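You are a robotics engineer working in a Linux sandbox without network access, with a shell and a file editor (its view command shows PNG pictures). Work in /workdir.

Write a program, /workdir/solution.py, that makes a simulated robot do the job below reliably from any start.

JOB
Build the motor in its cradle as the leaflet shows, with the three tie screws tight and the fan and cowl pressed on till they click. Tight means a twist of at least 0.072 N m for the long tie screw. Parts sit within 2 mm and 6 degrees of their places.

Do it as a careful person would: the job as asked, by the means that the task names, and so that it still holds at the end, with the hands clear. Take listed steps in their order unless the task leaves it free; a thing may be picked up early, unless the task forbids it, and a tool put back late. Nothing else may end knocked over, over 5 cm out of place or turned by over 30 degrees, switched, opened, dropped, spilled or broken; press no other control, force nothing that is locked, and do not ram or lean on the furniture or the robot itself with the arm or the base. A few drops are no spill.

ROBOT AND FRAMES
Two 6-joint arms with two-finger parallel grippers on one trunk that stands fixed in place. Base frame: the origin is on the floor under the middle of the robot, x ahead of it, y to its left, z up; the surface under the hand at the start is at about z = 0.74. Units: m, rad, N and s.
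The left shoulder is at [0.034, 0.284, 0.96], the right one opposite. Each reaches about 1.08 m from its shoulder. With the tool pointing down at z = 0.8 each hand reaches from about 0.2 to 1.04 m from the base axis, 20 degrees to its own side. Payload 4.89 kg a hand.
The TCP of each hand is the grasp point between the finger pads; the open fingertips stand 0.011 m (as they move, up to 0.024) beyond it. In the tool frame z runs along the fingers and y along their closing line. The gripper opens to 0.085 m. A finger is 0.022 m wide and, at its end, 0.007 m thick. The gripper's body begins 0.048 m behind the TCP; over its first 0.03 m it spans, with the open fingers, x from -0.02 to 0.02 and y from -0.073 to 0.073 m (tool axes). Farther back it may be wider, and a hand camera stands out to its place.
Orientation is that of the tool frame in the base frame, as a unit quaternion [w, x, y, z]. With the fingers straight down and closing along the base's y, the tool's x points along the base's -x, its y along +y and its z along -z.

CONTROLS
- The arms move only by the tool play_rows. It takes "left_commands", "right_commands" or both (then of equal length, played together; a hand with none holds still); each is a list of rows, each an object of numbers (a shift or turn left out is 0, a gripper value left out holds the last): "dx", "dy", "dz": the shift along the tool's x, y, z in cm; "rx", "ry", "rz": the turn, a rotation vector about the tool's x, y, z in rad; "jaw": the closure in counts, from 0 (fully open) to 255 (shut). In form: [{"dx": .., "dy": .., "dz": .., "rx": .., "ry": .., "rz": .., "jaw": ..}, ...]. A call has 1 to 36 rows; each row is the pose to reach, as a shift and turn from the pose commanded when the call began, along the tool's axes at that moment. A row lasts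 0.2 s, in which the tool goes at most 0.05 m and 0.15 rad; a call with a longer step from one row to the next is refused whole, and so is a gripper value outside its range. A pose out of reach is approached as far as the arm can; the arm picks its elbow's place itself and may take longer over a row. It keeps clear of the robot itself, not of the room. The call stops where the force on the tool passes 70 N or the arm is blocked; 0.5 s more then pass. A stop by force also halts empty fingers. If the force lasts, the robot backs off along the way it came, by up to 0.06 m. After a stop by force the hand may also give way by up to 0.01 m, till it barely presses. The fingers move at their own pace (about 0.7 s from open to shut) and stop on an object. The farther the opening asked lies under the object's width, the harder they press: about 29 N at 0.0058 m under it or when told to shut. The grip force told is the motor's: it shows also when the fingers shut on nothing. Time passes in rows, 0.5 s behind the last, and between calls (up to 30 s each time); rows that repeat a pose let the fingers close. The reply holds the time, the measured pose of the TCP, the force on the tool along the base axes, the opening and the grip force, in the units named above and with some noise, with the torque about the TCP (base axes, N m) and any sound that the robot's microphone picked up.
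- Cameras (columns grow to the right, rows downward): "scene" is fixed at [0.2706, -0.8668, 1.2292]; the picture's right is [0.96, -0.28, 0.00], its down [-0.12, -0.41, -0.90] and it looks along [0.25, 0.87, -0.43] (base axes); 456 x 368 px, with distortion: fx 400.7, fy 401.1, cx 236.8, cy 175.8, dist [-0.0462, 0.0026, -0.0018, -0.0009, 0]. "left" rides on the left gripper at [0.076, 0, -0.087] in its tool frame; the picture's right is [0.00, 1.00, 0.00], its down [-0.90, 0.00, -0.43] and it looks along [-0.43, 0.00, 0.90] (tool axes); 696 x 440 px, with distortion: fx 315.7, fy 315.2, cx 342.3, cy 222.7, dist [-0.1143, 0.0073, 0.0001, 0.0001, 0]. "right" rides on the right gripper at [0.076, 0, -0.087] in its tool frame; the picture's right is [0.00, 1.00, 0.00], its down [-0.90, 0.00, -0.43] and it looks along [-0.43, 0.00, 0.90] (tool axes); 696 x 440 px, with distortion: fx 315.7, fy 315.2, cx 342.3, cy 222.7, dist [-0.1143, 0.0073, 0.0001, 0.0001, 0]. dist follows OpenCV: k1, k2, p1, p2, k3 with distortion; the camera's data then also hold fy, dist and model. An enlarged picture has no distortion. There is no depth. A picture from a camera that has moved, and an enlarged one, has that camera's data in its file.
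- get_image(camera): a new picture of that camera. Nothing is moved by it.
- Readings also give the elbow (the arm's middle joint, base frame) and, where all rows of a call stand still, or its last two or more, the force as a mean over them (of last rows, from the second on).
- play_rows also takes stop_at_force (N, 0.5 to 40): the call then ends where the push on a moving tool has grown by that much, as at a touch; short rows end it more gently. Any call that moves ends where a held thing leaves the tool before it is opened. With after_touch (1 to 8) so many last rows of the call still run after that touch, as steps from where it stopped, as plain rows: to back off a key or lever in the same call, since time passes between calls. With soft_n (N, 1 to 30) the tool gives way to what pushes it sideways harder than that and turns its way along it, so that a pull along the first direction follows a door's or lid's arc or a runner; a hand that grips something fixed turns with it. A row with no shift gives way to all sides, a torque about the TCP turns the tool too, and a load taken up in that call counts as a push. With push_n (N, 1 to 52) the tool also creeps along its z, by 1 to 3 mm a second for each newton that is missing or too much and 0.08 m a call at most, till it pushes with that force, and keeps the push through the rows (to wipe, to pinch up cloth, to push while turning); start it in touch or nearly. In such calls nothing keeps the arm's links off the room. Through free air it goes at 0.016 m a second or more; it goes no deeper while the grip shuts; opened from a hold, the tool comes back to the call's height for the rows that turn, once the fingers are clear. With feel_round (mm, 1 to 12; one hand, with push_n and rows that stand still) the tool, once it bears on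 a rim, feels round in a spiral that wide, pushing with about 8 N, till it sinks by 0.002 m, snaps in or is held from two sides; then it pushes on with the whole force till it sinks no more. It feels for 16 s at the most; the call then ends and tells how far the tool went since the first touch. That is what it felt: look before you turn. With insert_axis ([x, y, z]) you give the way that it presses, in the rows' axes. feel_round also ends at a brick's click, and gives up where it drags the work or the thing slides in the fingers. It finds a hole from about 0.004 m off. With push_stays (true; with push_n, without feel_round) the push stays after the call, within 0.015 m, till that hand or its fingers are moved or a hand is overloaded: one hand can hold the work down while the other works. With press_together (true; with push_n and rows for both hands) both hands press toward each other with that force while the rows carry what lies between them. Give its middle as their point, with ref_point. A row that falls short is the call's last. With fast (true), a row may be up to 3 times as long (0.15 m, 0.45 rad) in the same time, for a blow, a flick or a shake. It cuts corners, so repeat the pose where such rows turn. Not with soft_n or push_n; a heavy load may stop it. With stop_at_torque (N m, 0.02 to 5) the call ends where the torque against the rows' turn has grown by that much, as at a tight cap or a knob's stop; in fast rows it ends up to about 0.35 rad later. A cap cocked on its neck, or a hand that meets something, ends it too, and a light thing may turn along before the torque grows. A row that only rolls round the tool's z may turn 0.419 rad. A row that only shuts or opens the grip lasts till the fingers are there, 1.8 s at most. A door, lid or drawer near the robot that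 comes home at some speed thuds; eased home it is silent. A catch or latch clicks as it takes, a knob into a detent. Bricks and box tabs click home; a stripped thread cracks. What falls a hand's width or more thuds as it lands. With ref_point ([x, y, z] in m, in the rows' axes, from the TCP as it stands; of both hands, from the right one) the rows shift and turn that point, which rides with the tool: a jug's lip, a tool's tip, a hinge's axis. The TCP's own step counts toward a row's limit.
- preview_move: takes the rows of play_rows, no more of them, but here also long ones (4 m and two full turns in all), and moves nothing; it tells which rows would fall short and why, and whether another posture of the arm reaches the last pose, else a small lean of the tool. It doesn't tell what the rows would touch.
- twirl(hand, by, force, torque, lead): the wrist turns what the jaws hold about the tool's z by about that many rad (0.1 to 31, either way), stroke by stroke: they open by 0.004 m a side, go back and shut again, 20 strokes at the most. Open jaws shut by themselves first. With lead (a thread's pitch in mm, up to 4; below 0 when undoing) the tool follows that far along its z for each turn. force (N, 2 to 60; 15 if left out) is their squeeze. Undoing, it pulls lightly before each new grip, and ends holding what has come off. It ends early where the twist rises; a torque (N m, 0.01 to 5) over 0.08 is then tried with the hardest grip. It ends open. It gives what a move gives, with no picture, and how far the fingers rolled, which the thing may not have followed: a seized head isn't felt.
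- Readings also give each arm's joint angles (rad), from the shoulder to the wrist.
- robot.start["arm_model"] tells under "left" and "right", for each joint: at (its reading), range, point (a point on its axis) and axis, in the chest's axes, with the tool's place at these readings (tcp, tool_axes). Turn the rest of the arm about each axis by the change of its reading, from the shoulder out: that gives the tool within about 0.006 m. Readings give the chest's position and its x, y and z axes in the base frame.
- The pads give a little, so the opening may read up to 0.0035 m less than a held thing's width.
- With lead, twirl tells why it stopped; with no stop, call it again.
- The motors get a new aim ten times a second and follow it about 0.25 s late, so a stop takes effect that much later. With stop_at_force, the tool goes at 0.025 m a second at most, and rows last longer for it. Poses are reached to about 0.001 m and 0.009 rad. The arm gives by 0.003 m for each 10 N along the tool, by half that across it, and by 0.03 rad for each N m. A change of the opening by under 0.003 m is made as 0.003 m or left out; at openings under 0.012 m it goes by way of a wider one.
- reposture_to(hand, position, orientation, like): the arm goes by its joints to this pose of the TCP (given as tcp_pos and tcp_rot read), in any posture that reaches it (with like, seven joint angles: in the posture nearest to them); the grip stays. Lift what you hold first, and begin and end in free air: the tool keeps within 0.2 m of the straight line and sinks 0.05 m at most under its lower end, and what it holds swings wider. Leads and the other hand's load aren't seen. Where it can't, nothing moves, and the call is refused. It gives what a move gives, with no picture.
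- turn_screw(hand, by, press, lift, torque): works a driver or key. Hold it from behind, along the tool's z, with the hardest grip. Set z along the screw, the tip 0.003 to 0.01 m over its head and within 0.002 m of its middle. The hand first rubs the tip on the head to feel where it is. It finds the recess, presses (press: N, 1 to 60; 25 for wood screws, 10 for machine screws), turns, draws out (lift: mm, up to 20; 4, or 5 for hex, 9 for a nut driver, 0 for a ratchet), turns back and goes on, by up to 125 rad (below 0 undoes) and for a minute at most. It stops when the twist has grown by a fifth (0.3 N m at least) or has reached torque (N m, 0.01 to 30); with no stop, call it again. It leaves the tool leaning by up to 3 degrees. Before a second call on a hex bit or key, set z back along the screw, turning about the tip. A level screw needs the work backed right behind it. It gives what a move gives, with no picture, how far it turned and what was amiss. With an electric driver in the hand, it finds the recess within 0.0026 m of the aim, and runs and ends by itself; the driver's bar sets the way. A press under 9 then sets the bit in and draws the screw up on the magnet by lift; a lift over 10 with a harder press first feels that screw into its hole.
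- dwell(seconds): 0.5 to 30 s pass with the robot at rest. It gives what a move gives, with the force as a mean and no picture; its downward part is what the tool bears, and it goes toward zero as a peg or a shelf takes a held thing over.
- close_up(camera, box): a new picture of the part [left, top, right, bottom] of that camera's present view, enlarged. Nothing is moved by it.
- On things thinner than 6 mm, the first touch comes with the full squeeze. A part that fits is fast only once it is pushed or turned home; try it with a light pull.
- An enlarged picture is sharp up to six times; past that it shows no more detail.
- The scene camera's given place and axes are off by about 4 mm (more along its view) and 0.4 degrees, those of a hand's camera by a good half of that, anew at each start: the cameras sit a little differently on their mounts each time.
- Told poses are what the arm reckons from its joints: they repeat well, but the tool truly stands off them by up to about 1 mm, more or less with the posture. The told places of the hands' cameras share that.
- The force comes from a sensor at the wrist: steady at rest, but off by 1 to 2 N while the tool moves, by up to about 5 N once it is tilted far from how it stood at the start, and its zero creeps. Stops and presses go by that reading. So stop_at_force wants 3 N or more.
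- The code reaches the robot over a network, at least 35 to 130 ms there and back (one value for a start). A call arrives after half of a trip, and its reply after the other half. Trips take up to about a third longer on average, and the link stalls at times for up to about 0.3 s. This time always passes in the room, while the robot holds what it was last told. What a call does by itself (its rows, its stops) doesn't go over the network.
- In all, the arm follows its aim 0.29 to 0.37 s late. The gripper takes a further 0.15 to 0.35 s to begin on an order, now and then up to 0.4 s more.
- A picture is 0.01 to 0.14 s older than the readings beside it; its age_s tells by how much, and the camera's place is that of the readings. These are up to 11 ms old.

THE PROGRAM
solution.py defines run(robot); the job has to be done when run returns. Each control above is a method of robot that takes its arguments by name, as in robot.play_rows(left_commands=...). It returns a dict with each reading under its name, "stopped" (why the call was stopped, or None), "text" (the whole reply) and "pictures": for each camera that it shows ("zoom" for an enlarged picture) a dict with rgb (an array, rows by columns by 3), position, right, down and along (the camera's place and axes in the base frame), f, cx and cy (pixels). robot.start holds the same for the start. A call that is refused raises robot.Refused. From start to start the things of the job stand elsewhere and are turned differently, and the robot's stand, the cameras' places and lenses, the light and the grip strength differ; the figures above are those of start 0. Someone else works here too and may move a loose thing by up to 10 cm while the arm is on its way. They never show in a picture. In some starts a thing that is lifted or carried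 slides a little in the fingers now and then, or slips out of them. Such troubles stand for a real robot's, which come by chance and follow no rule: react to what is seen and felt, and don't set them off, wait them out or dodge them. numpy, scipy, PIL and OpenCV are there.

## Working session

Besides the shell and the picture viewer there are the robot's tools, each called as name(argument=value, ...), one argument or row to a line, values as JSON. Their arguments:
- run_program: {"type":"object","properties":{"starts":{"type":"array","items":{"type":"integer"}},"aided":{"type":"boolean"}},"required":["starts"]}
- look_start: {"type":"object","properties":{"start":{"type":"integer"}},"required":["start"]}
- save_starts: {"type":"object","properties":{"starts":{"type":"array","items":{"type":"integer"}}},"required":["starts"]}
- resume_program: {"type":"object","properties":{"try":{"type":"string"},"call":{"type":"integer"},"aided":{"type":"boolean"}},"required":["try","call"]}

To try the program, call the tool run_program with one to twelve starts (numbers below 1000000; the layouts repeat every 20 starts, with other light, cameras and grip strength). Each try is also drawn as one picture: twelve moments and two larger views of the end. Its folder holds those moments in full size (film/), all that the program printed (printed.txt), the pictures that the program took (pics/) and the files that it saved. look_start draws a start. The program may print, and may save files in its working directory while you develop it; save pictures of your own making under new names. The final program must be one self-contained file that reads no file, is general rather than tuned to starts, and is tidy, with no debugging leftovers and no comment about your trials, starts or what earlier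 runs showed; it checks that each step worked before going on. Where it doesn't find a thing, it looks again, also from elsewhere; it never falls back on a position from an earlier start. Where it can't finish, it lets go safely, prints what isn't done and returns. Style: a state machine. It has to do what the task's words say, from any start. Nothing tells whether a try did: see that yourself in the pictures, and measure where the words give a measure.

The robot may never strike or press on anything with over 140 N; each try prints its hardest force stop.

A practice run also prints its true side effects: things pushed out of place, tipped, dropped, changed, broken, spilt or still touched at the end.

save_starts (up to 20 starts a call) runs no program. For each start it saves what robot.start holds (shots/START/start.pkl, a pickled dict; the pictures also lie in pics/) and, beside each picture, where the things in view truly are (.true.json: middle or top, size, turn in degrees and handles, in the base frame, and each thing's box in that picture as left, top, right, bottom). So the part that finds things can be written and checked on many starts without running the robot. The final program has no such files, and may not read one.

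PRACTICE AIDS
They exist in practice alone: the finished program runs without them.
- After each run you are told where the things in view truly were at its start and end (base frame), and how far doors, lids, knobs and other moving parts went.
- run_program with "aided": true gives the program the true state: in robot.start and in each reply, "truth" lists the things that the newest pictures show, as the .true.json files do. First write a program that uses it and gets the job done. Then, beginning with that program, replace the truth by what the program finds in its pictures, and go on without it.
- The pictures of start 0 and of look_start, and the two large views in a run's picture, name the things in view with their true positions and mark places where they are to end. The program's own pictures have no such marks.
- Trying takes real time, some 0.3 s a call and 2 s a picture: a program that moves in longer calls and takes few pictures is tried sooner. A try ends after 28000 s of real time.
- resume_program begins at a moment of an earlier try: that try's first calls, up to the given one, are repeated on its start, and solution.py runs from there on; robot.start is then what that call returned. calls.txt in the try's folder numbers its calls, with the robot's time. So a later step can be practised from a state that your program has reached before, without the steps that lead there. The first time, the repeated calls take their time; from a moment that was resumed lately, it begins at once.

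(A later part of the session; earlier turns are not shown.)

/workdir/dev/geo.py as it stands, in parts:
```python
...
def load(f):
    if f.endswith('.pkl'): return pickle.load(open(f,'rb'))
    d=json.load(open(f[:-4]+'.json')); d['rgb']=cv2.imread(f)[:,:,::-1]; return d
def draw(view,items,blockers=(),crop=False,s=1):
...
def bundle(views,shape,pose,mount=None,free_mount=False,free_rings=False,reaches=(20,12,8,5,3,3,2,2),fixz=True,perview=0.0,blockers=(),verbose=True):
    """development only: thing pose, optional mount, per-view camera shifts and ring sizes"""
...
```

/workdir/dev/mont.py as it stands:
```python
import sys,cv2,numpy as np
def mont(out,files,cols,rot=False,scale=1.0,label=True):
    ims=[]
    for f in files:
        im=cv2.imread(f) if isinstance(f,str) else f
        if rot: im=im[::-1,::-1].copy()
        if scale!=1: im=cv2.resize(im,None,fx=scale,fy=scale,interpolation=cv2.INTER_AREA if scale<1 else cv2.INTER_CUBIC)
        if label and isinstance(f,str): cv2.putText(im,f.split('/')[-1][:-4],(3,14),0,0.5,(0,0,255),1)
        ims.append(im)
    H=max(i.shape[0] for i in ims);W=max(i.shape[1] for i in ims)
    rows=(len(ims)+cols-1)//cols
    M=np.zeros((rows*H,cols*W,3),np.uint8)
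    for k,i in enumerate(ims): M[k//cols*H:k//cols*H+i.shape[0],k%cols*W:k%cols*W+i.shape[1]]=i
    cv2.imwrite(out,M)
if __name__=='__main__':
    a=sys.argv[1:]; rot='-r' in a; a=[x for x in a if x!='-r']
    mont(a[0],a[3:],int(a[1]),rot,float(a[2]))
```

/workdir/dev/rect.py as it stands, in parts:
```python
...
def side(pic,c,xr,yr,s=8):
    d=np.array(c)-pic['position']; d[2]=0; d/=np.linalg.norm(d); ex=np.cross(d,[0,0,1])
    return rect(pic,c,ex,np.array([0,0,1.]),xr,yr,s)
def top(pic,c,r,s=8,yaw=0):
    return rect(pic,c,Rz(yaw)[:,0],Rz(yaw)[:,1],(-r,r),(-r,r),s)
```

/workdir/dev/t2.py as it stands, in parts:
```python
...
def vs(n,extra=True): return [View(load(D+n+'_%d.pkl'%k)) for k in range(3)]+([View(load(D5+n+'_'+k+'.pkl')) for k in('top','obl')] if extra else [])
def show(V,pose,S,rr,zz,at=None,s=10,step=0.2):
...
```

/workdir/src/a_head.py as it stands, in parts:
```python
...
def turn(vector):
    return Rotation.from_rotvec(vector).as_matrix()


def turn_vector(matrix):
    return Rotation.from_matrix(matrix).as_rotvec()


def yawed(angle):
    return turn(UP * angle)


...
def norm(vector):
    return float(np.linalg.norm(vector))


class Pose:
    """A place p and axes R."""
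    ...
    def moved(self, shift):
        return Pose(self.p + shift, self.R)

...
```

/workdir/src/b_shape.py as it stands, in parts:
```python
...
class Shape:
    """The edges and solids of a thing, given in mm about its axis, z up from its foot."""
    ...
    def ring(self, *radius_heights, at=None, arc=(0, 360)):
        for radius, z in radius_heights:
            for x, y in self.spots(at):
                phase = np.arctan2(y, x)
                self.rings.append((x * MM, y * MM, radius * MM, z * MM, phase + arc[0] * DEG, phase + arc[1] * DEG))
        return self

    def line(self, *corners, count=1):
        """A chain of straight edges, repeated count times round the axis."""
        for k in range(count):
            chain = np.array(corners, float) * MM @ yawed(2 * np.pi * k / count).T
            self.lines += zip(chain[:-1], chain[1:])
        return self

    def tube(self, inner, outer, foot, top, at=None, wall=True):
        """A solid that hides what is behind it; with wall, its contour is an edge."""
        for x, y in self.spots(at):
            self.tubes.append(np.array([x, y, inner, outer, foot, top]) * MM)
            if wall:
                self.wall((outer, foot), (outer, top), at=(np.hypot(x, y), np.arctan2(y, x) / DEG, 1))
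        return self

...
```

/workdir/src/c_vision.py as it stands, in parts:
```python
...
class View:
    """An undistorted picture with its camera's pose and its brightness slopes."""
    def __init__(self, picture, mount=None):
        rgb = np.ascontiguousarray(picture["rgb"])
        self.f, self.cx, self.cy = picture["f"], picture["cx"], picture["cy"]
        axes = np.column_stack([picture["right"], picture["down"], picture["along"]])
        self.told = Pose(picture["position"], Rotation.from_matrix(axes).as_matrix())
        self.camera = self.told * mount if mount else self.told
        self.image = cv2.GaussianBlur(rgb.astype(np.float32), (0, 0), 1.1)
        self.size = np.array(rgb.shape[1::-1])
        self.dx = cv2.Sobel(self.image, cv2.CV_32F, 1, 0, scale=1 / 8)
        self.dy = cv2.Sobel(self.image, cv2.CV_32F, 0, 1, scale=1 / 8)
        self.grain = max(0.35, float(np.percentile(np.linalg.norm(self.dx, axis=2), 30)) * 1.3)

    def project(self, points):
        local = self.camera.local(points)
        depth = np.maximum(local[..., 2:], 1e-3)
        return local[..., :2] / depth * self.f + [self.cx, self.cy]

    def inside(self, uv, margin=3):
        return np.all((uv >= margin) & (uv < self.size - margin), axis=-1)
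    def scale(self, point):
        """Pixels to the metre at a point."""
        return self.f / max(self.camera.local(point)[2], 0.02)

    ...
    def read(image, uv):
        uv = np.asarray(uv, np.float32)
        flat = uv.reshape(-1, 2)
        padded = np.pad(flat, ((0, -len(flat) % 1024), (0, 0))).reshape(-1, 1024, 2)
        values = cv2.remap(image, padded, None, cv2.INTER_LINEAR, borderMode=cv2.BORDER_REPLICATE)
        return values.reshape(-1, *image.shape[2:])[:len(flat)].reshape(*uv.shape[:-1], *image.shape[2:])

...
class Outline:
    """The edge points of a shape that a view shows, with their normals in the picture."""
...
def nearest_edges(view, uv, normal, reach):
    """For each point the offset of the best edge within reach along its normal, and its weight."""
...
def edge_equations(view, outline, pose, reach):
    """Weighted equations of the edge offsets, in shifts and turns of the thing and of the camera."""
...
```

View /workdir/v/a.png

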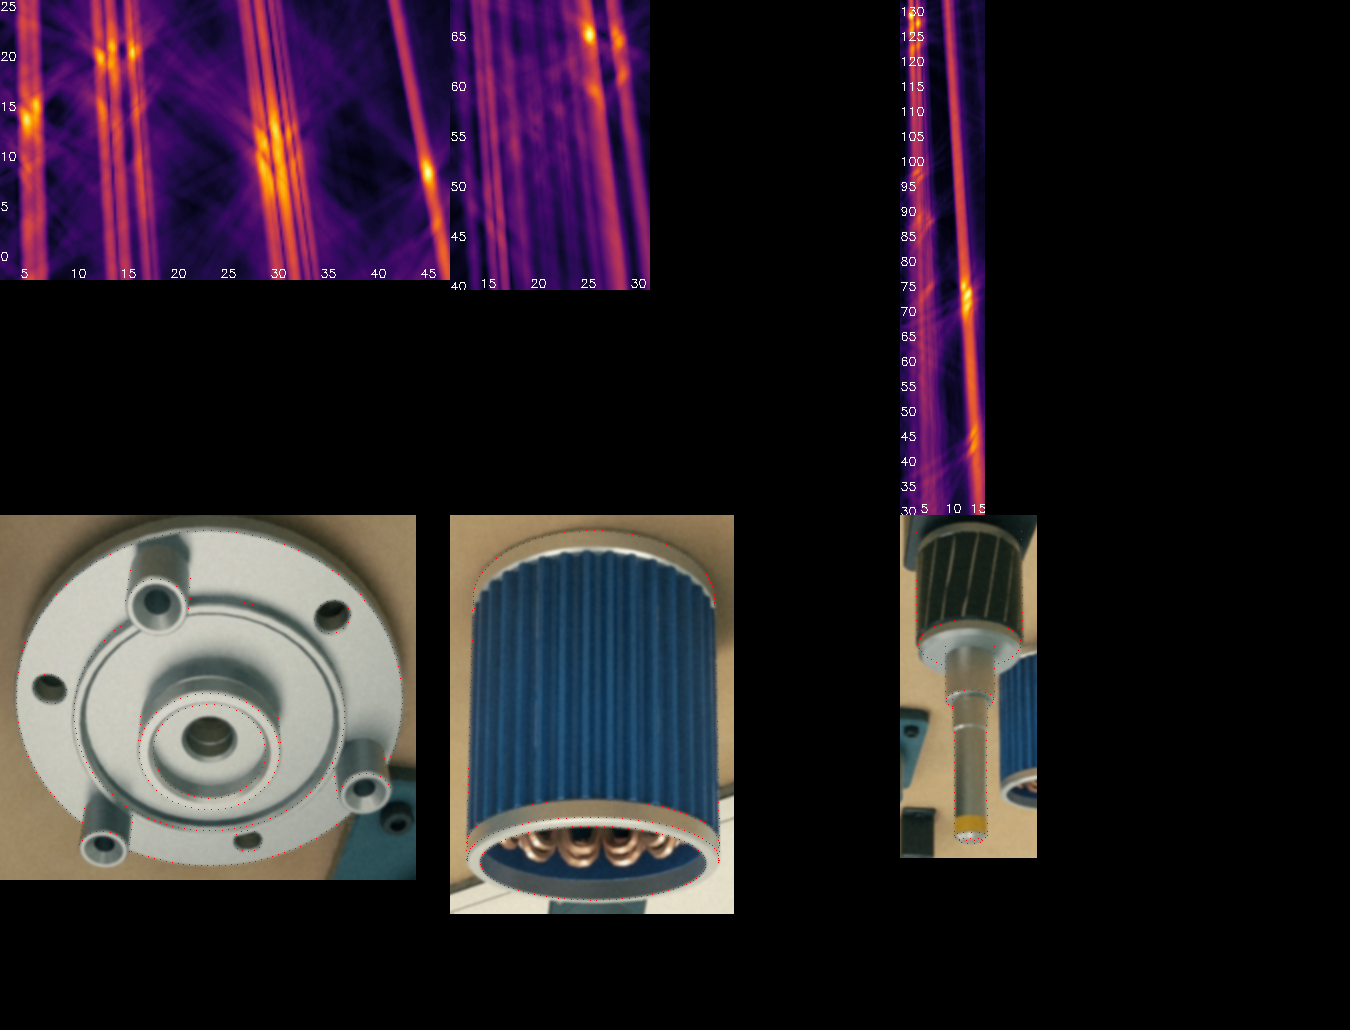

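```bash
cd /workdir/dev; cat > t3.py <<'EOF'
from t2 import *
ims=[];ov=[]
V=vs('shield'); S=Shape('shield',44,37).ring((17.8,37),(5.7,37),(23.3,30),(25.5,30)).ring((3,27),at=(38,0,3)).ring((6,27),at=(38,0,3),arc=(-45,45)).tube(5.5,18,27,37).tube(0,32,21,27,wall=False)
pose,MR=bundle(V,S,Pose([0.358,-0.033,0.74],yawed(-15*DEG)),Pose([0.001,0.002,0]),free_mount=True,perview=0.0003,reaches=(25,25,20,15,12,8,8,5,5,3,3,2))
pose,MR=bundle(V,S,pose,MR,free_rings=True,perview=0.0005,reaches=(8,8,5,5,3,3,2))
ims+=[show(V,pose,S,(3,36),(8,40))];show(V,pose,S,(1,9),(-3,30),(38,0,3)); ov.append(draw(V[1],[(S,pose)],crop=True))
V=vs('seal'); S=Shape('seal',10,9).ring((10,8.3),(9.3,9),(5.5,9),(4.8,8.3),(10,0.5)).tube(4.8,10,0,9)
pose,_=bundle(V,S,Pose([0.423,-0.266,0.74]),MR,free_rings=True,perview=0.001,reaches=(25,20,15,12,8,8,5,5,3,3,2)); ims+=[show(V,pose,S,(3,13),(-2,12))]; ov.append(draw(V[1],[(S,pose)],crop=True))
V=vs('fan'); S=Shape('fan',23,13).ring((23,1.5),(8,13),(4.7,13)).tube(4.7,8,0,13,wall=False).tube(4.7,23,0,1.5).line((8,0.8,13),(22.8,0.8,13),(22.8,-0.8,13),(8,-0.8,13),count=8).box((8,-.8,0),(22.8,.8,13),8)
pose,_=bundle(V,S,Pose([0.380,-0.164,0.74],yawed(-30*DEG)),MR,free_rings=True,perview=0.001,reaches=(25,20,15,12,8,8,5,5,3,3,2)); ims+=[show(V,pose,S,(3,26),(-2,16))]; ov.append(draw(V[1],[(S,pose)],crop=True));ov.append(draw(V[2],[(S,pose)],crop=True))
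V=vs('cowl'); S=Shape('cowl',29,40).ring((29,0),(24,40),(6,40)).tube(0,29,0,36)
pose,_=bundle(V,S,Pose([0.363,-0.362,0.74],yawed(-24*DEG)),MR,free_rings=True,perview=0.001,reaches=(15,12,8,8,5,5,3,3,2)); ims+=[show(V,pose,S,(3,32),(30,43))]; ov.append(draw(V[1],[(S,pose)],crop=True));ov.append(draw(V[2],[(S,pose)],crop=True))
V=[View(load(D+'screws_%d.pkl'%k)) for k in range(3)]+[View(load(D5+'screws_obl.pkl'))]; S=Shape('screw',4.5,67).ring((4.5,65.5),(4.5,62.5),(3,67)).tube(0,4.5,62.5,66).tube(0,2.4,38,62.5)
pose,_=bundle(V,S,Pose([0.525,-0.165,0.743]),MR,free_rings=True,perview=0.001,reaches=(15,12,8,8,5,5,3,3,2)); ims+=[show(V,pose,S,(1,7),(58,70))]; ov+=[draw(v,[(S,pose)],crop=True,s=3) for v in V[:2]]
mont('/workdir/v/a.png',[ims[0],ims[3]]+ov+[cv2.imread(D+'driver_0.png')[:,100:600],cv2.imread(D+'driver_1.png')[:,100:600]],4)
EOF
python3 t3.py
```

```text
shield pose [354.7  -31.83 740.  ] -15.16 mount [ 6.05  2.16 -1.72] [  3.96 -16.22  -5.44] rms/w [[0.13, 0.13, 0.14, 0.14, 0.11], [0.14, 0.24, 0.21, 0.27, 0.32]]
  shifts [[0.5, 0.5, 0.3, -0.5, 0.4, 0.1], [-0.5, -1.1, 0.5, 1.0, -0.5, -0.0], [0.2, -0.3, 0.3, 0.4, 0.2, -0.0], [-0.1, 0.9, -0.1, -0.8, -0.1, -0.1], [-0.2, -0.1, -0.9, -0.1, -0.1, 0.0]]
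shield pose [354.48 -31.76 740.  ] -14.95 mount [ 6.05  2.16 -1.72] [  3.96 -16.22  -5.44] rms/w [[0.14, 0.13, 0.11, 0.12, 0.12], [0.12, 0.17, 0.35, 0.36, 0.33]]
  shifts [[-0.2, -0.3, 0.1, 0.3, -0.1, -0.1], [0.0, -0.3, -0.1, 0.3, 0.1, 0.0], [0.0, -0.4, 0.9, 0.9, 0.1, 0.3], [0.0, 0.6, -0.0, -1.0, -0.0, 0.1], [-0.0, 0.1, -1.0, 0.1, 0.2, 0.3]]
   ring at 0.00 r 17.15 z 37.53 (-0.65 +0.53) w 0.28 n 742
   ring at 0.00 r 5.52 z 37.35 (-0.18 +0.35) w 0.26 n 236
   ring at 0.00 r 23.28 z 30.10 (-0.02 +0.10) w 0.30 n 908
   ring at 0.00 r 25.43 z 29.63 (-0.07 -0.37) w 0.28 n 1034
   ring at 38.66 r 2.94 z 26.09 (-0.06 -0.91) w 0.14 n 372
   ring at 37.76 r 6.71 z 26.43 (+0.71 -0.57) w 0.24 n 210
  peaks None [(5.6, 37.4, 1.0), (5.8, 24.8, 0.5), (5.8, 32.0, 0.5), (6.0, 13.6, 0.48), (16.8, 37.4, 0.75), (17.8, 27.4, 0.64), (18.0, 24.8, 0.54), (18.2, 22.0, 0.47), (22.6, 38.4, 0.49), (23.0, 34.4, 0.63), (23.2, 30.8, 0.78), (23.4, 25.8, 0.61), (23.6, 28.2, 0.65), (24.2, 37.8, 0.57), (25.0, 32.4, 0.77), (25.2, 29.8, 0.85), (25.4, 27.8, 0.82), (26.0, 21.6, 0.55), (26.4, 27.2, 0.74), (27.0, 17.2, 0.55), (27.4, 13.2, 0.55), (27.8, 9.4, 0.49)]
  peaks (38, 0, 3) [(2.8, 26.2, 1.0), (6.2, 28.8, 0.48), (6.8, 26.2, 0.56), (7.4, 22.0, 0.4)]
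seal pose [ 424.5  -266.89  740.  ] 0.0 mount [ 6.05  2.16 -1.72] [  3.96 -16.22  -5.44] rms/w [[0.03, 0.04, 0.07, 0.03, 0.05], [0.71, 0.67, 0.12, 0.75, 0.57]]
  shifts [[0.1, -0.9, -0.0, 0.8, -0.1, -0.0], [-0.1, -0.5, 0.3, 0.5, 0.3, 0.5], [0.0, 0.3, 0.1, -0.3, 0.0, -0.0], [0.1, -0.1, -0.3, 0.2, 0.2, 0.1], [0.8, 0.2, -0.0, -0.3, 1.2, 0.8]]
   ring at 0.00 r 10.15 z 9.32 (+0.15 +1.02) w 0.68 n 809
   ring at 0.00 r 9.33 z 10.22 (+0.03 +1.22) w 0.66 n 744
   ring at 0.00 r 5.54 z 10.19 (+0.04 +1.19) w 0.70 n 441
   ring at 0.00 r 4.71 z 9.35 (-0.09 +1.05) w 0.53 n 374
   ring at 0.00 r 10.23 z 1.83 (+0.23 +1.33) w 0.30 n 617
  peaks None [(4.8, 1.2, 0.42), (4.8, 3.4, 0.43), (5.6, 4.4, 0.52), (5.6, 6.4, 0.5), (5.6, 8.2, 0.67), (5.6, 10.2, 0.9), (5.8, -0.0, 0.44), (5.8, 2.8, 0.43), (9.4, 10.2, 0.94), (9.6, 4.4, 0.52), (10.2, 9.4, 1.0), (10.4, 2.4, 0.73)]
fan pose [ 381.56 -163.9   740.  ] -29.89 mount [ 6.05  2.16 -1.72] [  3.96 -16.22  -5.44] rms/w [[0.06, 0.06, 0.08, 0.06, 0.07], [0.54, 0.4, 0.13, 0.57, 0.41]]
  shifts [[-0.4, -0.9, 0.5, -0.0, 1.7, 2.0], [-0.3, -0.3, 0.1, 0.1, 1.8, -0.1], [0.3, -0.2, 0.9, 0.0, 0.2, 0.5], [0.2, -0.2, -0.1, -0.7, 2.4, 2.2], [-0.0, 0.1, -0.4, -0.4, 2.1, 0.3]]
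   ring at 0.00 r 23.30 z 2.48 (+0.30 +0.98) w 0.41 n 1345
   ring at 0.00 r 8.11 z 13.76 (+0.11 +0.76) w 0.46 n 556
   ring at 0.00 r 4.69 z 13.89 (-0.01 +0.89) w 0.64 n 320
  peaks None [(4.8, -2.0, 0.46), (4.8, 0.6, 0.48), (4.8, 2.0, 0.49), (4.8, 4.0, 0.5), (4.8, 6.0, 0.48), (4.8, 8.6, 0.56), (4.8, 10.0, 0.55), (4.8, 14.2, 1.0), (7.8, 14.2, 0.64), (22.8, 7.8, 0.41), (23.0, 6.0, 0.42), (23.2, 2.8, 0.72)]
cowl pose [ 363.11 -361.67  740.  ] -24.0 mount [ 6.05  2.16 -1.72] [  3.96 -16.22  -5.44] rms/w [[0.03, 0.08, 0.07, 0.03, 0.08], [0.75, 0.27, 0.38, 0.75, 0.37]]
  shifts [[0.0, -1.2, 2.2, 0.5, 0.1, 0.0], [0.6, 2.3, -2.2, -2.5, 0.3, -0.1], [0.9, 2.5, 1.0, -3.6, 1.1, 1.3], [0.3, -1.1, 2.4, 0.4, 0.3, 0.1], [1.1, 1.3, 1.4, -2.9, 1.7, 1.3]]
   ring at 0.00 r 29.10 z 5.02 (+0.10 +5.02) w 0.70 n 462
   ring at 0.00 r 23.76 z 43.40 (-0.24 +3.40) w 0.43 n 1246
   ring at 0.00 r 5.70 z 43.99 (-0.30 +3.99) w 0.21 n 298
  peaks None [(9.2, 42.2, 0.7), (10.6, 42.8, 0.73), (14.2, 42.0, 0.96), (14.4, 38.2, 0.76), (14.6, 36.6, 0.69), (15.8, 40.8, 0.83), (15.8, 42.8, 0.93), (16.0, 38.6, 0.84), (19.2, 42.0, 0.99), (19.4, 40.2, 0.89), (19.8, 35.2, 0.7), (20.6, 42.8, 0.99), (21.0, 40.4, 0.93), (21.4, 37.0, 0.76), (21.6, 33.6, 0.69), (23.8, 42.6, 0.98), (24.2, 40.0, 0.91), (28.4, 42.8, 1.0), (28.8, 40.6, 0.95), (29.2, 37.4, 0.9), (29.6, 33.0, 0.82), (29.8, 31.0, 0.75)]
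screw pose [ 526.15 -165.4   743.  ] 0.0 mount [ 6.05  2.16 -1.72] [  3.96 -16.22  -5.44] rms/w [[0.09, 0.08, 0.1, 0.09], [0.31, 0.26, 0.12, 0.28]]
  shifts [[0.1, 0.1, -0.1, -0.1, 0.1, 0.0], [-0.2, -0.0, 0.0, -0.0, -0.0, 0.1], [-0.3, -0.1, -0.1, 0.1, -0.3, -0.2], [0.4, -0.0, 0.1, 0.0, 0.4, 0.2]]
   ring at 0.00 r 4.39 z 64.00 (-0.11 -1.50) w 0.30 n 122
   ring at 0.00 r 4.23 z 61.90 (-0.27 -0.60) w 0.11 n 92
   ring at 0.00 r 3.32 z 66.37 (+0.32 -0.63) w 0.22 n 130
  peaks None [(1.0, 63.2, 0.41), (3.2, 59.8, 0.49), (3.4, 68.8, 1.0), (3.6, 62.6, 0.67), (4.4, 64.0, 0.75), (4.4, 67.4, 0.89)]
```

View /workdir/v/a.png

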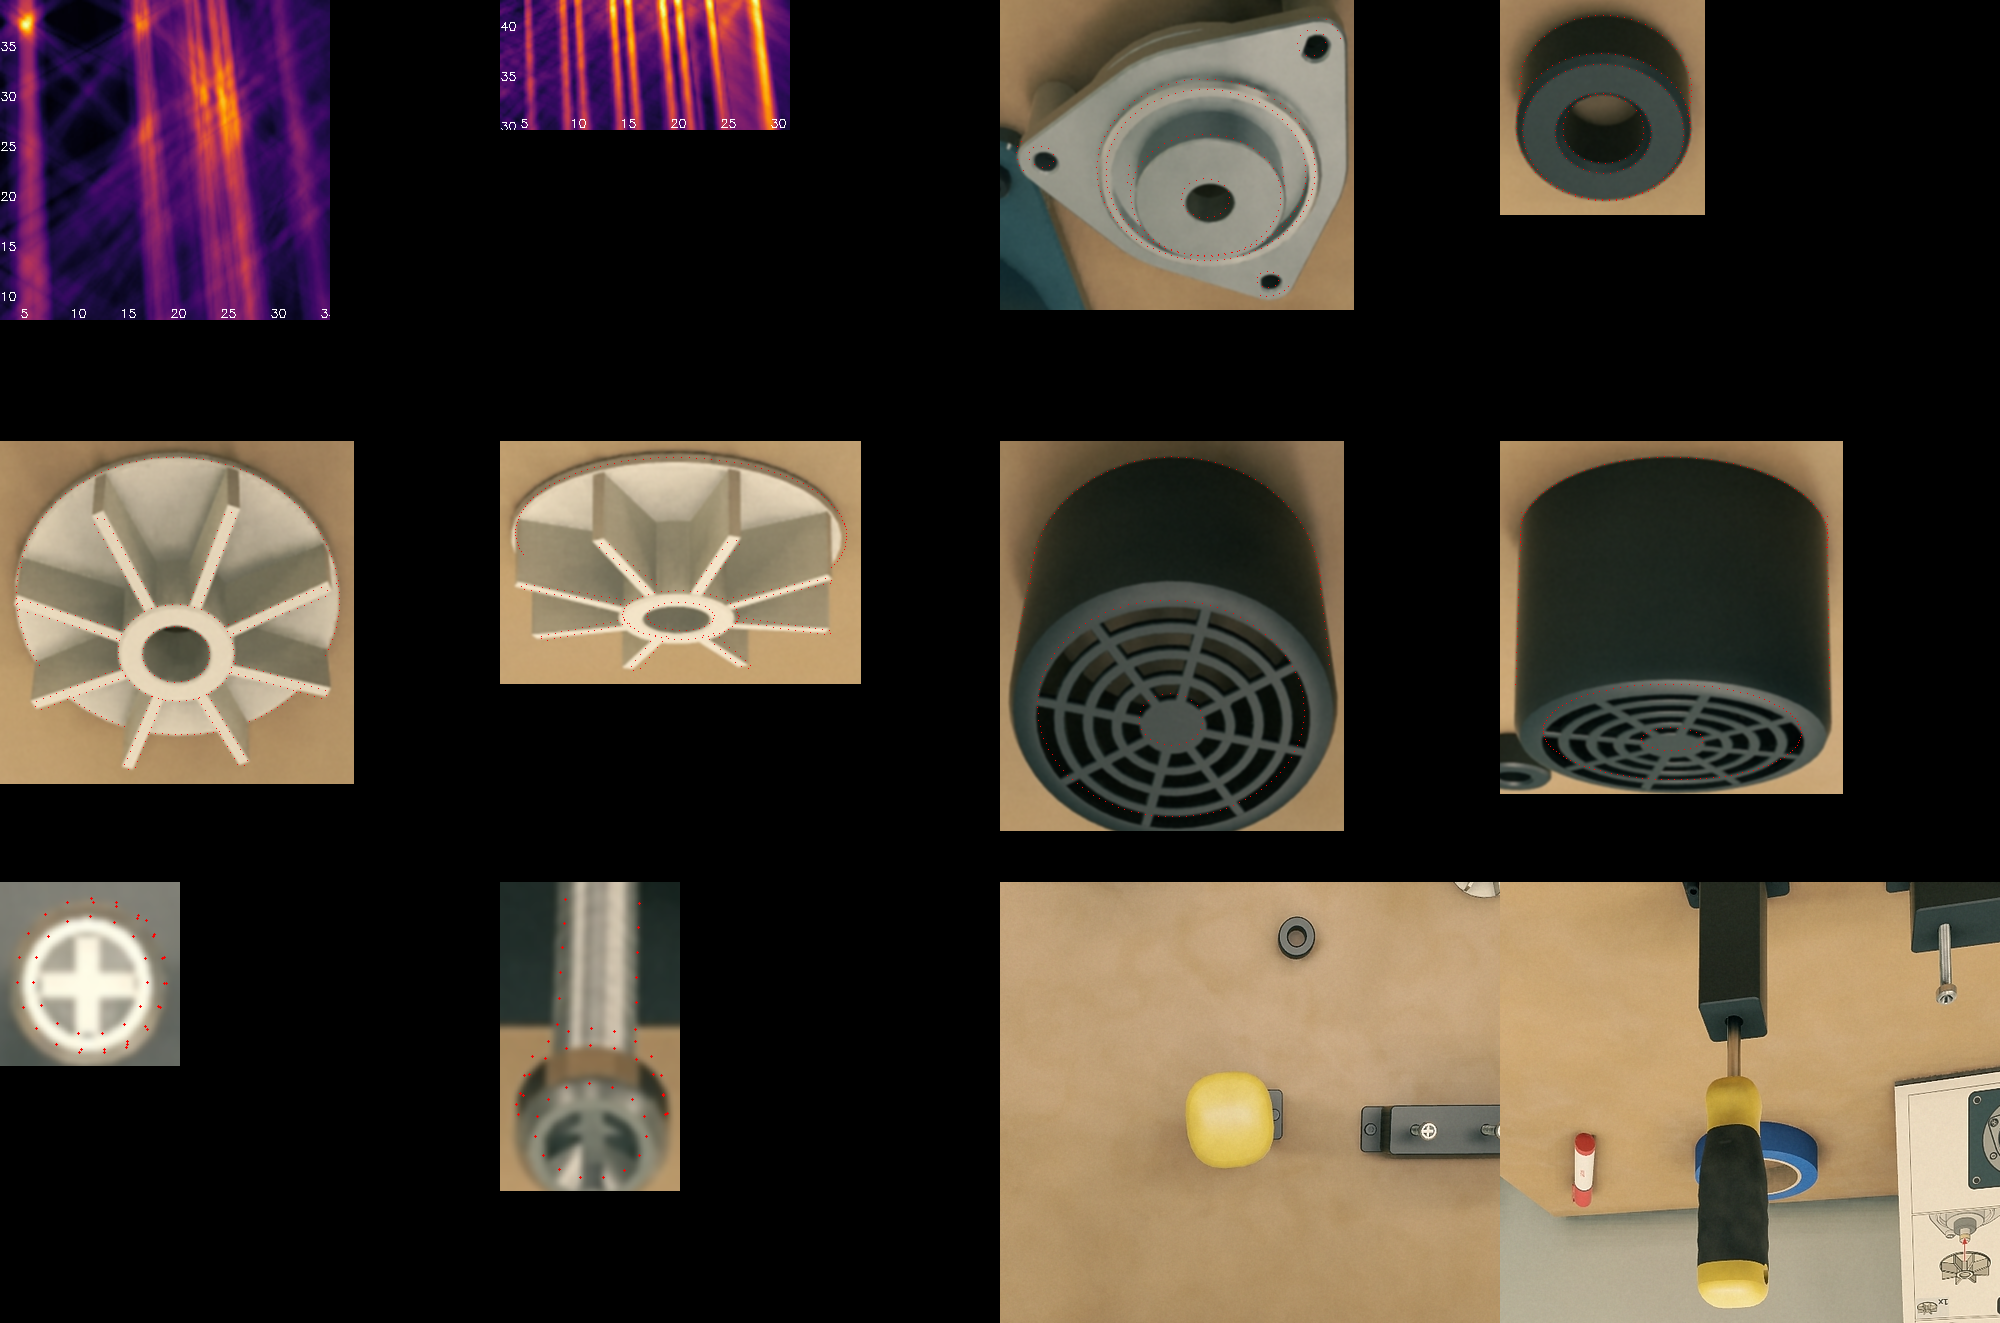

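```bash
cd /workdir; python3 - <<'EOF'
s=open('src/c_vision.py').read()
s=s.replace('''        self.grain = max(0.35, float(np.percentile(np.linalg.norm(self.dx, axis=2), 30)) * 1.3)
''','''        self.grain = max(0.35, float(np.percentile(np.linalg.norm(self.dx, axis=2), 30)) * 1.3)
        self.maps = None

    def edge_maps(self):
        if self.maps is None:
            self.maps = direction_maps(self.dx / self.grain, self.dy / self.grain)
        return self.maps
''')
s+='''
def direction_maps(dx, dy, count=12):
    """For each of count directions, a picture of how well thin edges of that normal show."""
    xx, xy, yy = np.sum(dx * dx, 2), np.sum(dx * dy, 2), np.sum(dy * dy, 2)
    whole, maps = xx + yy, []
    for angle in np.arange(count) * np.pi / count:
        cos, sin = np.float32(np.cos(angle)), np.float32(np.sin(angle))
        across = cos * cos * xx + 2 * cos * sin * xy + sin * sin * yy
        around = cv2.blur(across, (7, 7))
        maps.append(np.maximum(4 * across - 3 * whole, 0) / (0.7 * whole + 0.6 * around + 12))
    return np.array(maps)


def slide_scores(maps, uv, normal, reach):
    """The mean edge worth of an outline for each shift within reach (columns, rows)."""
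    reach = np.asarray(reach, int)
    bins = np.round(np.arctan2(normal[:, 1], normal[:, 0]) / np.pi * len(maps)).astype(int) % len(maps)
    scores = np.zeros(2 * reach[::-1] + 1, np.float32)
    size = np.array(maps.shape[:0:-1])
    for point, k in zip(np.round(uv).astype(int), bins):
        low, high = np.maximum(point - reach, 0), np.minimum(point + reach + 1, size)
        if np.all(high > low):
            a, b = low - point + reach, high - point + reach
            scores[a[1]:b[1], a[0]:b[0]] += maps[k, low[1]:high[1], low[0]:high[0]]
    return scores / max(len(uv), 1)


def peaks(scores, count, apart):
    """The best local maxima as (score, column, row)."""
    rows, columns = np.nonzero(scores >= cv2.dilate(scores, np.ones((2 * apart + 1,) * 2, np.uint8)))
    order = np.argsort(-scores[rows, columns])[:count]
    return [(float(scores[rows[k], columns[k]]), columns[k], rows[k]) for k in order]


class Fit:
    """A pose measured in a view: how well its edges show, and how firmly they fix the pose."""

    def __init__(self, pose, score=0.0, firmness=None):
        self.pose, self.score = pose, score
        self.firmness = np.zeros((6, 6)) if firmness is None else firmness


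def refine(view, shape, pose, guess, spread, blockers=(), reaches=(6, 4, 3, 2, 1.5)):
    """Pulls a shape onto the edges near it.  spread: how far each shift and turn may be off the guess."""
    prior, firmness = np.diag(1 / np.square(spread)), None
    for reach in reaches:
        outline = Outline(view, shape, pose, blockers)
        if len(outline.uv) < 12:
            return Fit(pose)
        thing, _, offset, weight = edge_equations(view, outline, pose, reach)
        weight = weight * min(1.0, 60 / len(weight)) / (0.15 * MM) ** 2
        firmness = thing.T @ (thing * weight[:, None])
        away = np.r_[pose.p - guess.p, turn_vector(pose.R @ guess.R.T)]
        step = np.linalg.solve(firmness + prior, thing.T @ (offset * weight) - prior @ away)
        pose = Pose(pose.p + step[:3], turn(step[3:]) @ pose.R)
    offset, worth = nearest_edges(view, view.project(pose.at(outline.points)), outline.normal, 2)
    return Fit(pose, float(np.mean(worth * np.exp(-(offset / 1.3) ** 2))), firmness)


def match(view, shape, guess, spread, blockers=(), reach=4 * MM, variants=None, tries=3):
    """The best fit of a shape within reach of a guess, or of any variant of the guess."""
    found = []
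    for start in variants or [guess]:
        outline = Outline(view, shape, start, blockers, spacing=7)
        if len(outline.uv) < 10:
            continue
        middle = start.at(outline.points.mean(0))
        pixels = int(min(reach * view.scale(middle), 150)) + 1
        scores = slide_scores(view.edge_maps(), outline.uv, outline.normal, (pixels, pixels))
        slope = (view.project(middle + np.eye(3) * 1e-4) - view.project(middle)).T / 1e-4
        loose = np.square(spread[:3])[:, None] * slope.T
        for score, column, row in peaks(cv2.GaussianBlur(scores, (0, 0), 1.0), tries, 3):
            shift = loose @ np.linalg.solve(slope @ loose, [column - pixels, row - pixels])
            found.append((score, start.moved(shift)))
    found.sort(key=lambda item: -item[0])
    fits = [refine(view, shape, pose, pose, spread, blockers) for _, pose in found[:tries]]
    return max(fits, key=lambda fit: fit.score, default=Fit(guess))


def solve_mount(views, fits, start):
    """How the camera truly sits on its hand, and where the thing is that all views show."""
    spread = np.array([2.5 * MM] * 3 + [0.005] * 3 + [0.01] * 3 + [0.002, 0.002, 0.2])
    wobble = np.diag(np.square([0.25 * MM] * 3 + [0.002] * 3))
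    matrix, pull = np.diag(1 / spread ** 2), np.zeros(12)
    for view, fit in zip(views, fits):
        axes, arm = view.told.R, fit.pose.p - view.told.p
        swing = np.cross(np.eye(3), arm).T
        effect = np.hstack([-np.block([[axes, swing @ axes], [np.zeros((3, 3)), axes]]), np.eye(6)])
        weight = np.linalg.inv(np.linalg.inv(fit.firmness + np.eye(6)) + wobble)
        matrix += effect.T @ weight @ effect
        pull += effect.T @ weight @ np.r_[fit.pose.p - start.p, turn_vector(fit.pose.R @ start.R.T)]
    found = np.linalg.solve(matrix, pull)
    return Pose(found[:3], turn(found[3:6])), Pose(start.p + found[6:9], yawed(start.yaw + found[11]))

'''
open('src/c_vision.py','w').write(s)
EOF
cd dev; cat > t3.py <<'EOF'
from t2 import *
import time
SP=np.array([3*MM]*3+[0.005,0.005,0.05])
def shield():
    S=Shape('shield',44,37).ring((17.6,37),(5.6,37),(23,30.5),(25.2,30)).ring((2.9,26),at=(38,0,3)).ring((6.2,26),at=(38,0,3),arc=(-45,45)).tube(5.5,17.8,26,37).tube(0,32,20,26,wall=False)
    return S
V=vs('shield'); S=shield(); g=Pose([0.358,-0.033,0.74],yawed(-15*DEG))
t=time.time(); F=[match(v,S,g,SP) for v in V]; print(time.time()-t,[(f.pose.p*1000,round(f.score,2)) for f in F])
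MR,pose=solve_mount(V,F,g); print(MR.p*1000,turn_vector(MR.R)*1000,pose.p*1000)
pose,MR=bundle(V,S,pose,MR,free_mount=True,free_rings=True,perview=0.0003,reaches=(8,8,5,5,3,3,2))
pickle.dump(MR,open('MR.pkl','wb'))
ims=[];ov=[]
ims+=[show(V,pose,S,(3,36),(8,40))];show(V,pose,S,(1,9),(-3,30),(38,0,3)); ov.append(draw(V[1],[(S,pose)],crop=True))
def go(V,S,g):
    for v in V: v.camera=v.told*MR
    f=match(V[0],S,g,np.array([3*MM,3*MM,1e-5,1e-5,1e-5,0.05]))
    return bundle(V,S,f.pose,MR,free_rings=True,perview=0.0005,reaches=(12,8,8,5,5,3,3,2))[0]
V=vs('seal'); S=Shape('seal',10,9).ring((10,8.2),(9.2,9),(5.5,9),(4.7,8.2),(10,0.8)).tube(4.8,10,0,9)
pose=go(V,S,Pose([0.423,-0.266,0.74]))
V=vs('fan'); S=Shape('fan',23,13).ring((23,1.5),(7.8,13),(4.7,13)).tube(4.7,8,0,13,wall=False).tube(4.7,23,0,1.5).line((8,0.8,12),(22.8,0.8,12),(22.8,-0.8,12),(8,-0.8,12),count=8).box((8,-.8,0),(22.8,.8,12),8)
pose=go(V,S,Pose([0.380,-0.164,0.74],yawed(-30*DEG))); ov.append(draw(V[2],[(S,pose)],crop=True))
V=vs('cowl'); S=Shape('cowl',29,40).ring((29,0),*[(r,40) for r in (24,20.6,19.1,15.8,14.2,10.8,9.2,5.8)]).tube(0,29,0,36)
pose=go(V,S,Pose([0.363,-0.362,0.74],yawed(-24*DEG)));show(V,pose,S,(24,32),(30,43)); ov.append(draw(V[2],[(S,pose)],crop=True))
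V=[View(load(D+'screws_%d.pkl'%k)) for k in range(3)]+[View(load(D5+'screws_obl.pkl'))]; S=Shape('screw',4.5,67).ring((4.5,65.5),(4.5,62.5),(3.4,67)).tube(0,4.5,62.5,66).tube(0,2.4,38,62.5)
pose=go(V,S,Pose([0.525,-0.165,0.743])); show(V,pose,S,(1,7),(58,70)); ov+=[draw(v,[(S,pose)],crop=True,s=3) for v in V[1:2]]
from rect import side,top
def cor(f):
    p=load(f); v=View(p,MR); p.update(position=v.camera.p,right=v.camera.R[:,0],down=v.camera.R[:,1],along=v.camera.R[:,2]); return p
ov+=[side(cor(D+'driver_1.pkl'),[0.518,-0.295,0.74],(-30,30),(60,220),3),side(cor(D5+'screws_obl.pkl'),[0.525,-0.165,0.74],(-12,12),(25,75),10),top(cor(D+'screws_0.pkl'),[0.525,-0.165,0.776],60,4),top(cor(D+'driver_0.pkl'),[0.518,-0.295,0.94],25,8)]
mont('/workdir/v/a.png',ims+ov,5)
EOF
python3 t3.py
```

```text
0.3412892818450928 [(array([355.89, -31.22, 739.43]), 0.53), (array([356.16, -30.75, 739.37]), 0.58), (array([356.29, -29.86, 739.13]), 0.51), (array([354.52, -32.75, 739.07]), 0.24), (array([356.63, -32.82, 737.88]), 0.54)]
[ 1.04 -0.2  -1.  ] [-1.41  3.58 -0.92] [354.29 -31.14 739.77]
shield pose [353.98 -30.77 739.77] -14.76 mount [ 2.37  2.24 -5.9 ] [ 1.27 -0.74  1.08] rms/w [[0.07, 0.06, 0.07, 0.15, 0.05], [0.65, 0.72, 0.64, 0.12, 0.71]]
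  shifts [[-0.3, -0.2, 0.5, 0.2, -0.3, -0.0], [-0.1, -0.4, 0.4, 0.4, -0.1, -0.1], [-0.2, 0.5, -0.5, -0.5, -0.1, -0.1], [0.1, -0.2, -0.2, 0.3, 0.1, 0.0], [0.4, 0.3, -0.2, -0.3, 0.5, 0.1]]
   ring at 0.00 r 17.59 z 37.77 (-0.01 +0.77) w 0.47 n 747
   ring at 0.00 r 5.55 z 37.86 (-0.05 +0.86) w 0.58 n 234
   ring at 0.00 r 23.53 z 30.96 (+0.53 +0.46) w 0.61 n 935
   ring at 0.00 r 25.51 z 30.96 (+0.31 +0.96) w 0.63 n 1041
   ring at 39.33 r 2.63 z 26.16 (-0.27 +0.16) w 0.50 n 327
   ring at 39.31 r 6.09 z 26.78 (-0.11 +0.78) w 0.53 n 186
  peaks None [(5.6, 37.8, 1.0), (6.0, 13.8, 0.4), (17.6, 37.6, 0.71), (17.8, 27.2, 0.47), (22.6, 29.2, 0.45), (23.4, 33.4, 0.48), (23.6, 31.0, 0.76), (24.0, 28.4, 0.5), (24.2, 26.4, 0.5), (24.4, 25.2, 0.51), (24.6, 37.6, 0.42), (25.2, 33.4, 0.51), (25.4, 31.0, 0.71), (25.6, 37.8, 0.43), (25.8, 28.8, 0.65), (26.0, 26.4, 0.58), (26.2, 32.4, 0.52), (26.4, 22.4, 0.44), (26.6, 30.0, 0.71), (27.0, 27.2, 0.63), (27.4, 23.6, 0.4)]
  peaks (38, 0, 3) [(2.4, 27.0, 1.0), (2.8, 29.2, 0.7), (3.6, 26.2, 0.74), (7.8, 26.0, 0.74), (8.0, 23.2, 0.44), (8.2, 21.8, 0.46)]
seal pose [ 424.78 -266.87  740.  ] -0.0 mount [ 2.37  2.24 -5.9 ] [ 1.27 -0.74  1.08] rms/w [[0.04, 0.03, 0.06, 0.1, 0.04], [0.63, 0.61, 0.22, 0.15, 0.55]]
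  shifts [[0.0, -0.4, -0.2, 0.4, -0.1, -0.0], [-0.1, -0.4, 0.2, 0.4, -0.1, -0.0], [-0.0, 0.2, 0.1, -0.3, -0.0, -0.0], [-0.1, -0.2, 0.1, 0.1, -0.1, -0.0], [0.6, 0.2, -0.2, -0.3, 0.6, 0.1]]
   ring at 0.00 r 10.36 z 8.66 (+0.36 +0.46) w 0.53 n 811
   ring at 0.00 r 9.54 z 9.57 (+0.34 +0.57) w 0.51 n 748
   ring at 0.00 r 5.66 z 9.53 (+0.16 +0.53) w 0.54 n 442
   ring at 0.00 r 4.82 z 8.66 (+0.12 +0.46) w 0.47 n 377
   ring at 0.00 r 10.08 z 1.43 (+0.08 +0.63) w 0.22 n 570
fan pose [ 381.71 -163.71  740.  ] -29.92 mount [ 2.37  2.24 -5.9 ] [ 1.27 -0.74  1.08] rms/w [[0.05, 0.05, 0.05, 0.05, 0.05], [0.59, 0.51, 0.41, 0.64, 0.51]]
  shifts [[0.1, -0.3, 0.5, 0.0, 0.0, 0.1], [0.1, -0.4, 0.6, 0.3, 0.1, 0.0], [0.2, -0.5, -0.4, 0.6, 0.2, 0.1], [0.7, 0.4, -0.3, -0.6, 0.7, 0.2], [-0.3, 0.1, 0.0, -0.1, -0.3, -0.1]]
   ring at 0.00 r 23.78 z 1.64 (+0.78 +0.14) w 0.75 n 1390
   ring at 0.00 r 8.28 z 13.04 (+0.48 +0.04) w 0.58 n 558
   ring at 0.00 r 4.79 z 13.16 (+0.09 +0.16) w 0.87 n 322
cowl pose [ 364.3  -362.25  740.  ] -24.0 mount [ 2.37  2.24 -5.9 ] [ 1.27 -0.74  1.08] rms/w [[0.09, 0.1, 0.09, 0.1, 0.14], [0.18, 0.15, 0.21, 0.18, 0.11]]
  shifts [[0.1, -0.5, -0.1, 0.4, 0.1, 0.0], [-0.2, -0.5, 1.4, -0.2, 0.2, 0.3], [0.1, 0.5, 0.3, -0.2, 0.0, -0.1], [-0.2, 0.1, -0.2, -0.0, -0.2, -0.1], [-0.3, 0.8, -0.2, -0.8, -0.4, -0.2]]
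   ring at 0.00 r 29.17 z 0.91 (+0.17 +0.91) w 0.18 n 458
   ring at 0.00 r 23.85 z 41.29 (-0.15 +1.29) w 0.18 n 1229
   ring at 0.00 r 20.71 z 40.72 (+0.11 +0.72) w 0.22 n 1068
   ring at 0.00 r 19.15 z 41.00 (+0.05 +1.00) w 0.14 n 988
   ring at 0.00 r 15.59 z 40.62 (-0.21 +0.62) w 0.20 n 803
   ring at 0.00 r 14.21 z 41.10 (+0.01 +1.10) w 0.13 n 733
   ring at 0.00 r 10.47 z 40.66 (-0.33 +0.66) w 0.17 n 538
   ring at 0.00 r 9.30 z 41.22 (+0.10 +1.22) w 0.09 n 478
   ring at 0.00 r 5.72 z 40.82 (-0.08 +0.82) w 0.07 n 293
  peaks None [(24.0, 39.4, 0.62), (25.2, 42.8, 0.93), (25.8, 37.0, 0.71), (25.8, 40.4, 0.75), (26.4, 31.2, 0.54), (26.6, 40.2, 0.73), (28.8, 41.4, 1.0), (29.4, 36.4, 0.66), (30.2, 32.6, 0.58), (30.4, 30.2, 0.57)]
screw pose [ 526.63 -165.6   743.  ] -0.0 mount [ 2.37  2.24 -5.9 ] [ 1.27 -0.74  1.08] rms/w [[0.09, 0.09, 0.09, 0.11], [0.36, 0.3, 0.2, 0.39]]
  shifts [[-0.0, -0.0, -0.1, 0.1, -0.0, -0.0], [0.1, -0.1, 0.0, 0.1, 0.1, 0.0], [0.0, 0.3, 0.2, -0.5, 0.0, 0.0], [-0.0, -0.2, -0.0, 0.2, -0.0, 0.0]]
   ring at 0.00 r 4.41 z 66.63 (-0.09 +1.13) w 0.32 n 169
   ring at 0.00 r 4.38 z 62.64 (-0.12 +0.14) w 0.30 n 120
   ring at 0.00 r 3.27 z 67.92 (-0.13 +0.92) w 0.26 n 125
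  peaks None [(3.4, 67.8, 0.99), (4.4, 58.6, 0.51), (4.4, 61.2, 0.78), (4.4, 62.4, 0.84), (4.4, 66.4, 1.0)]
```

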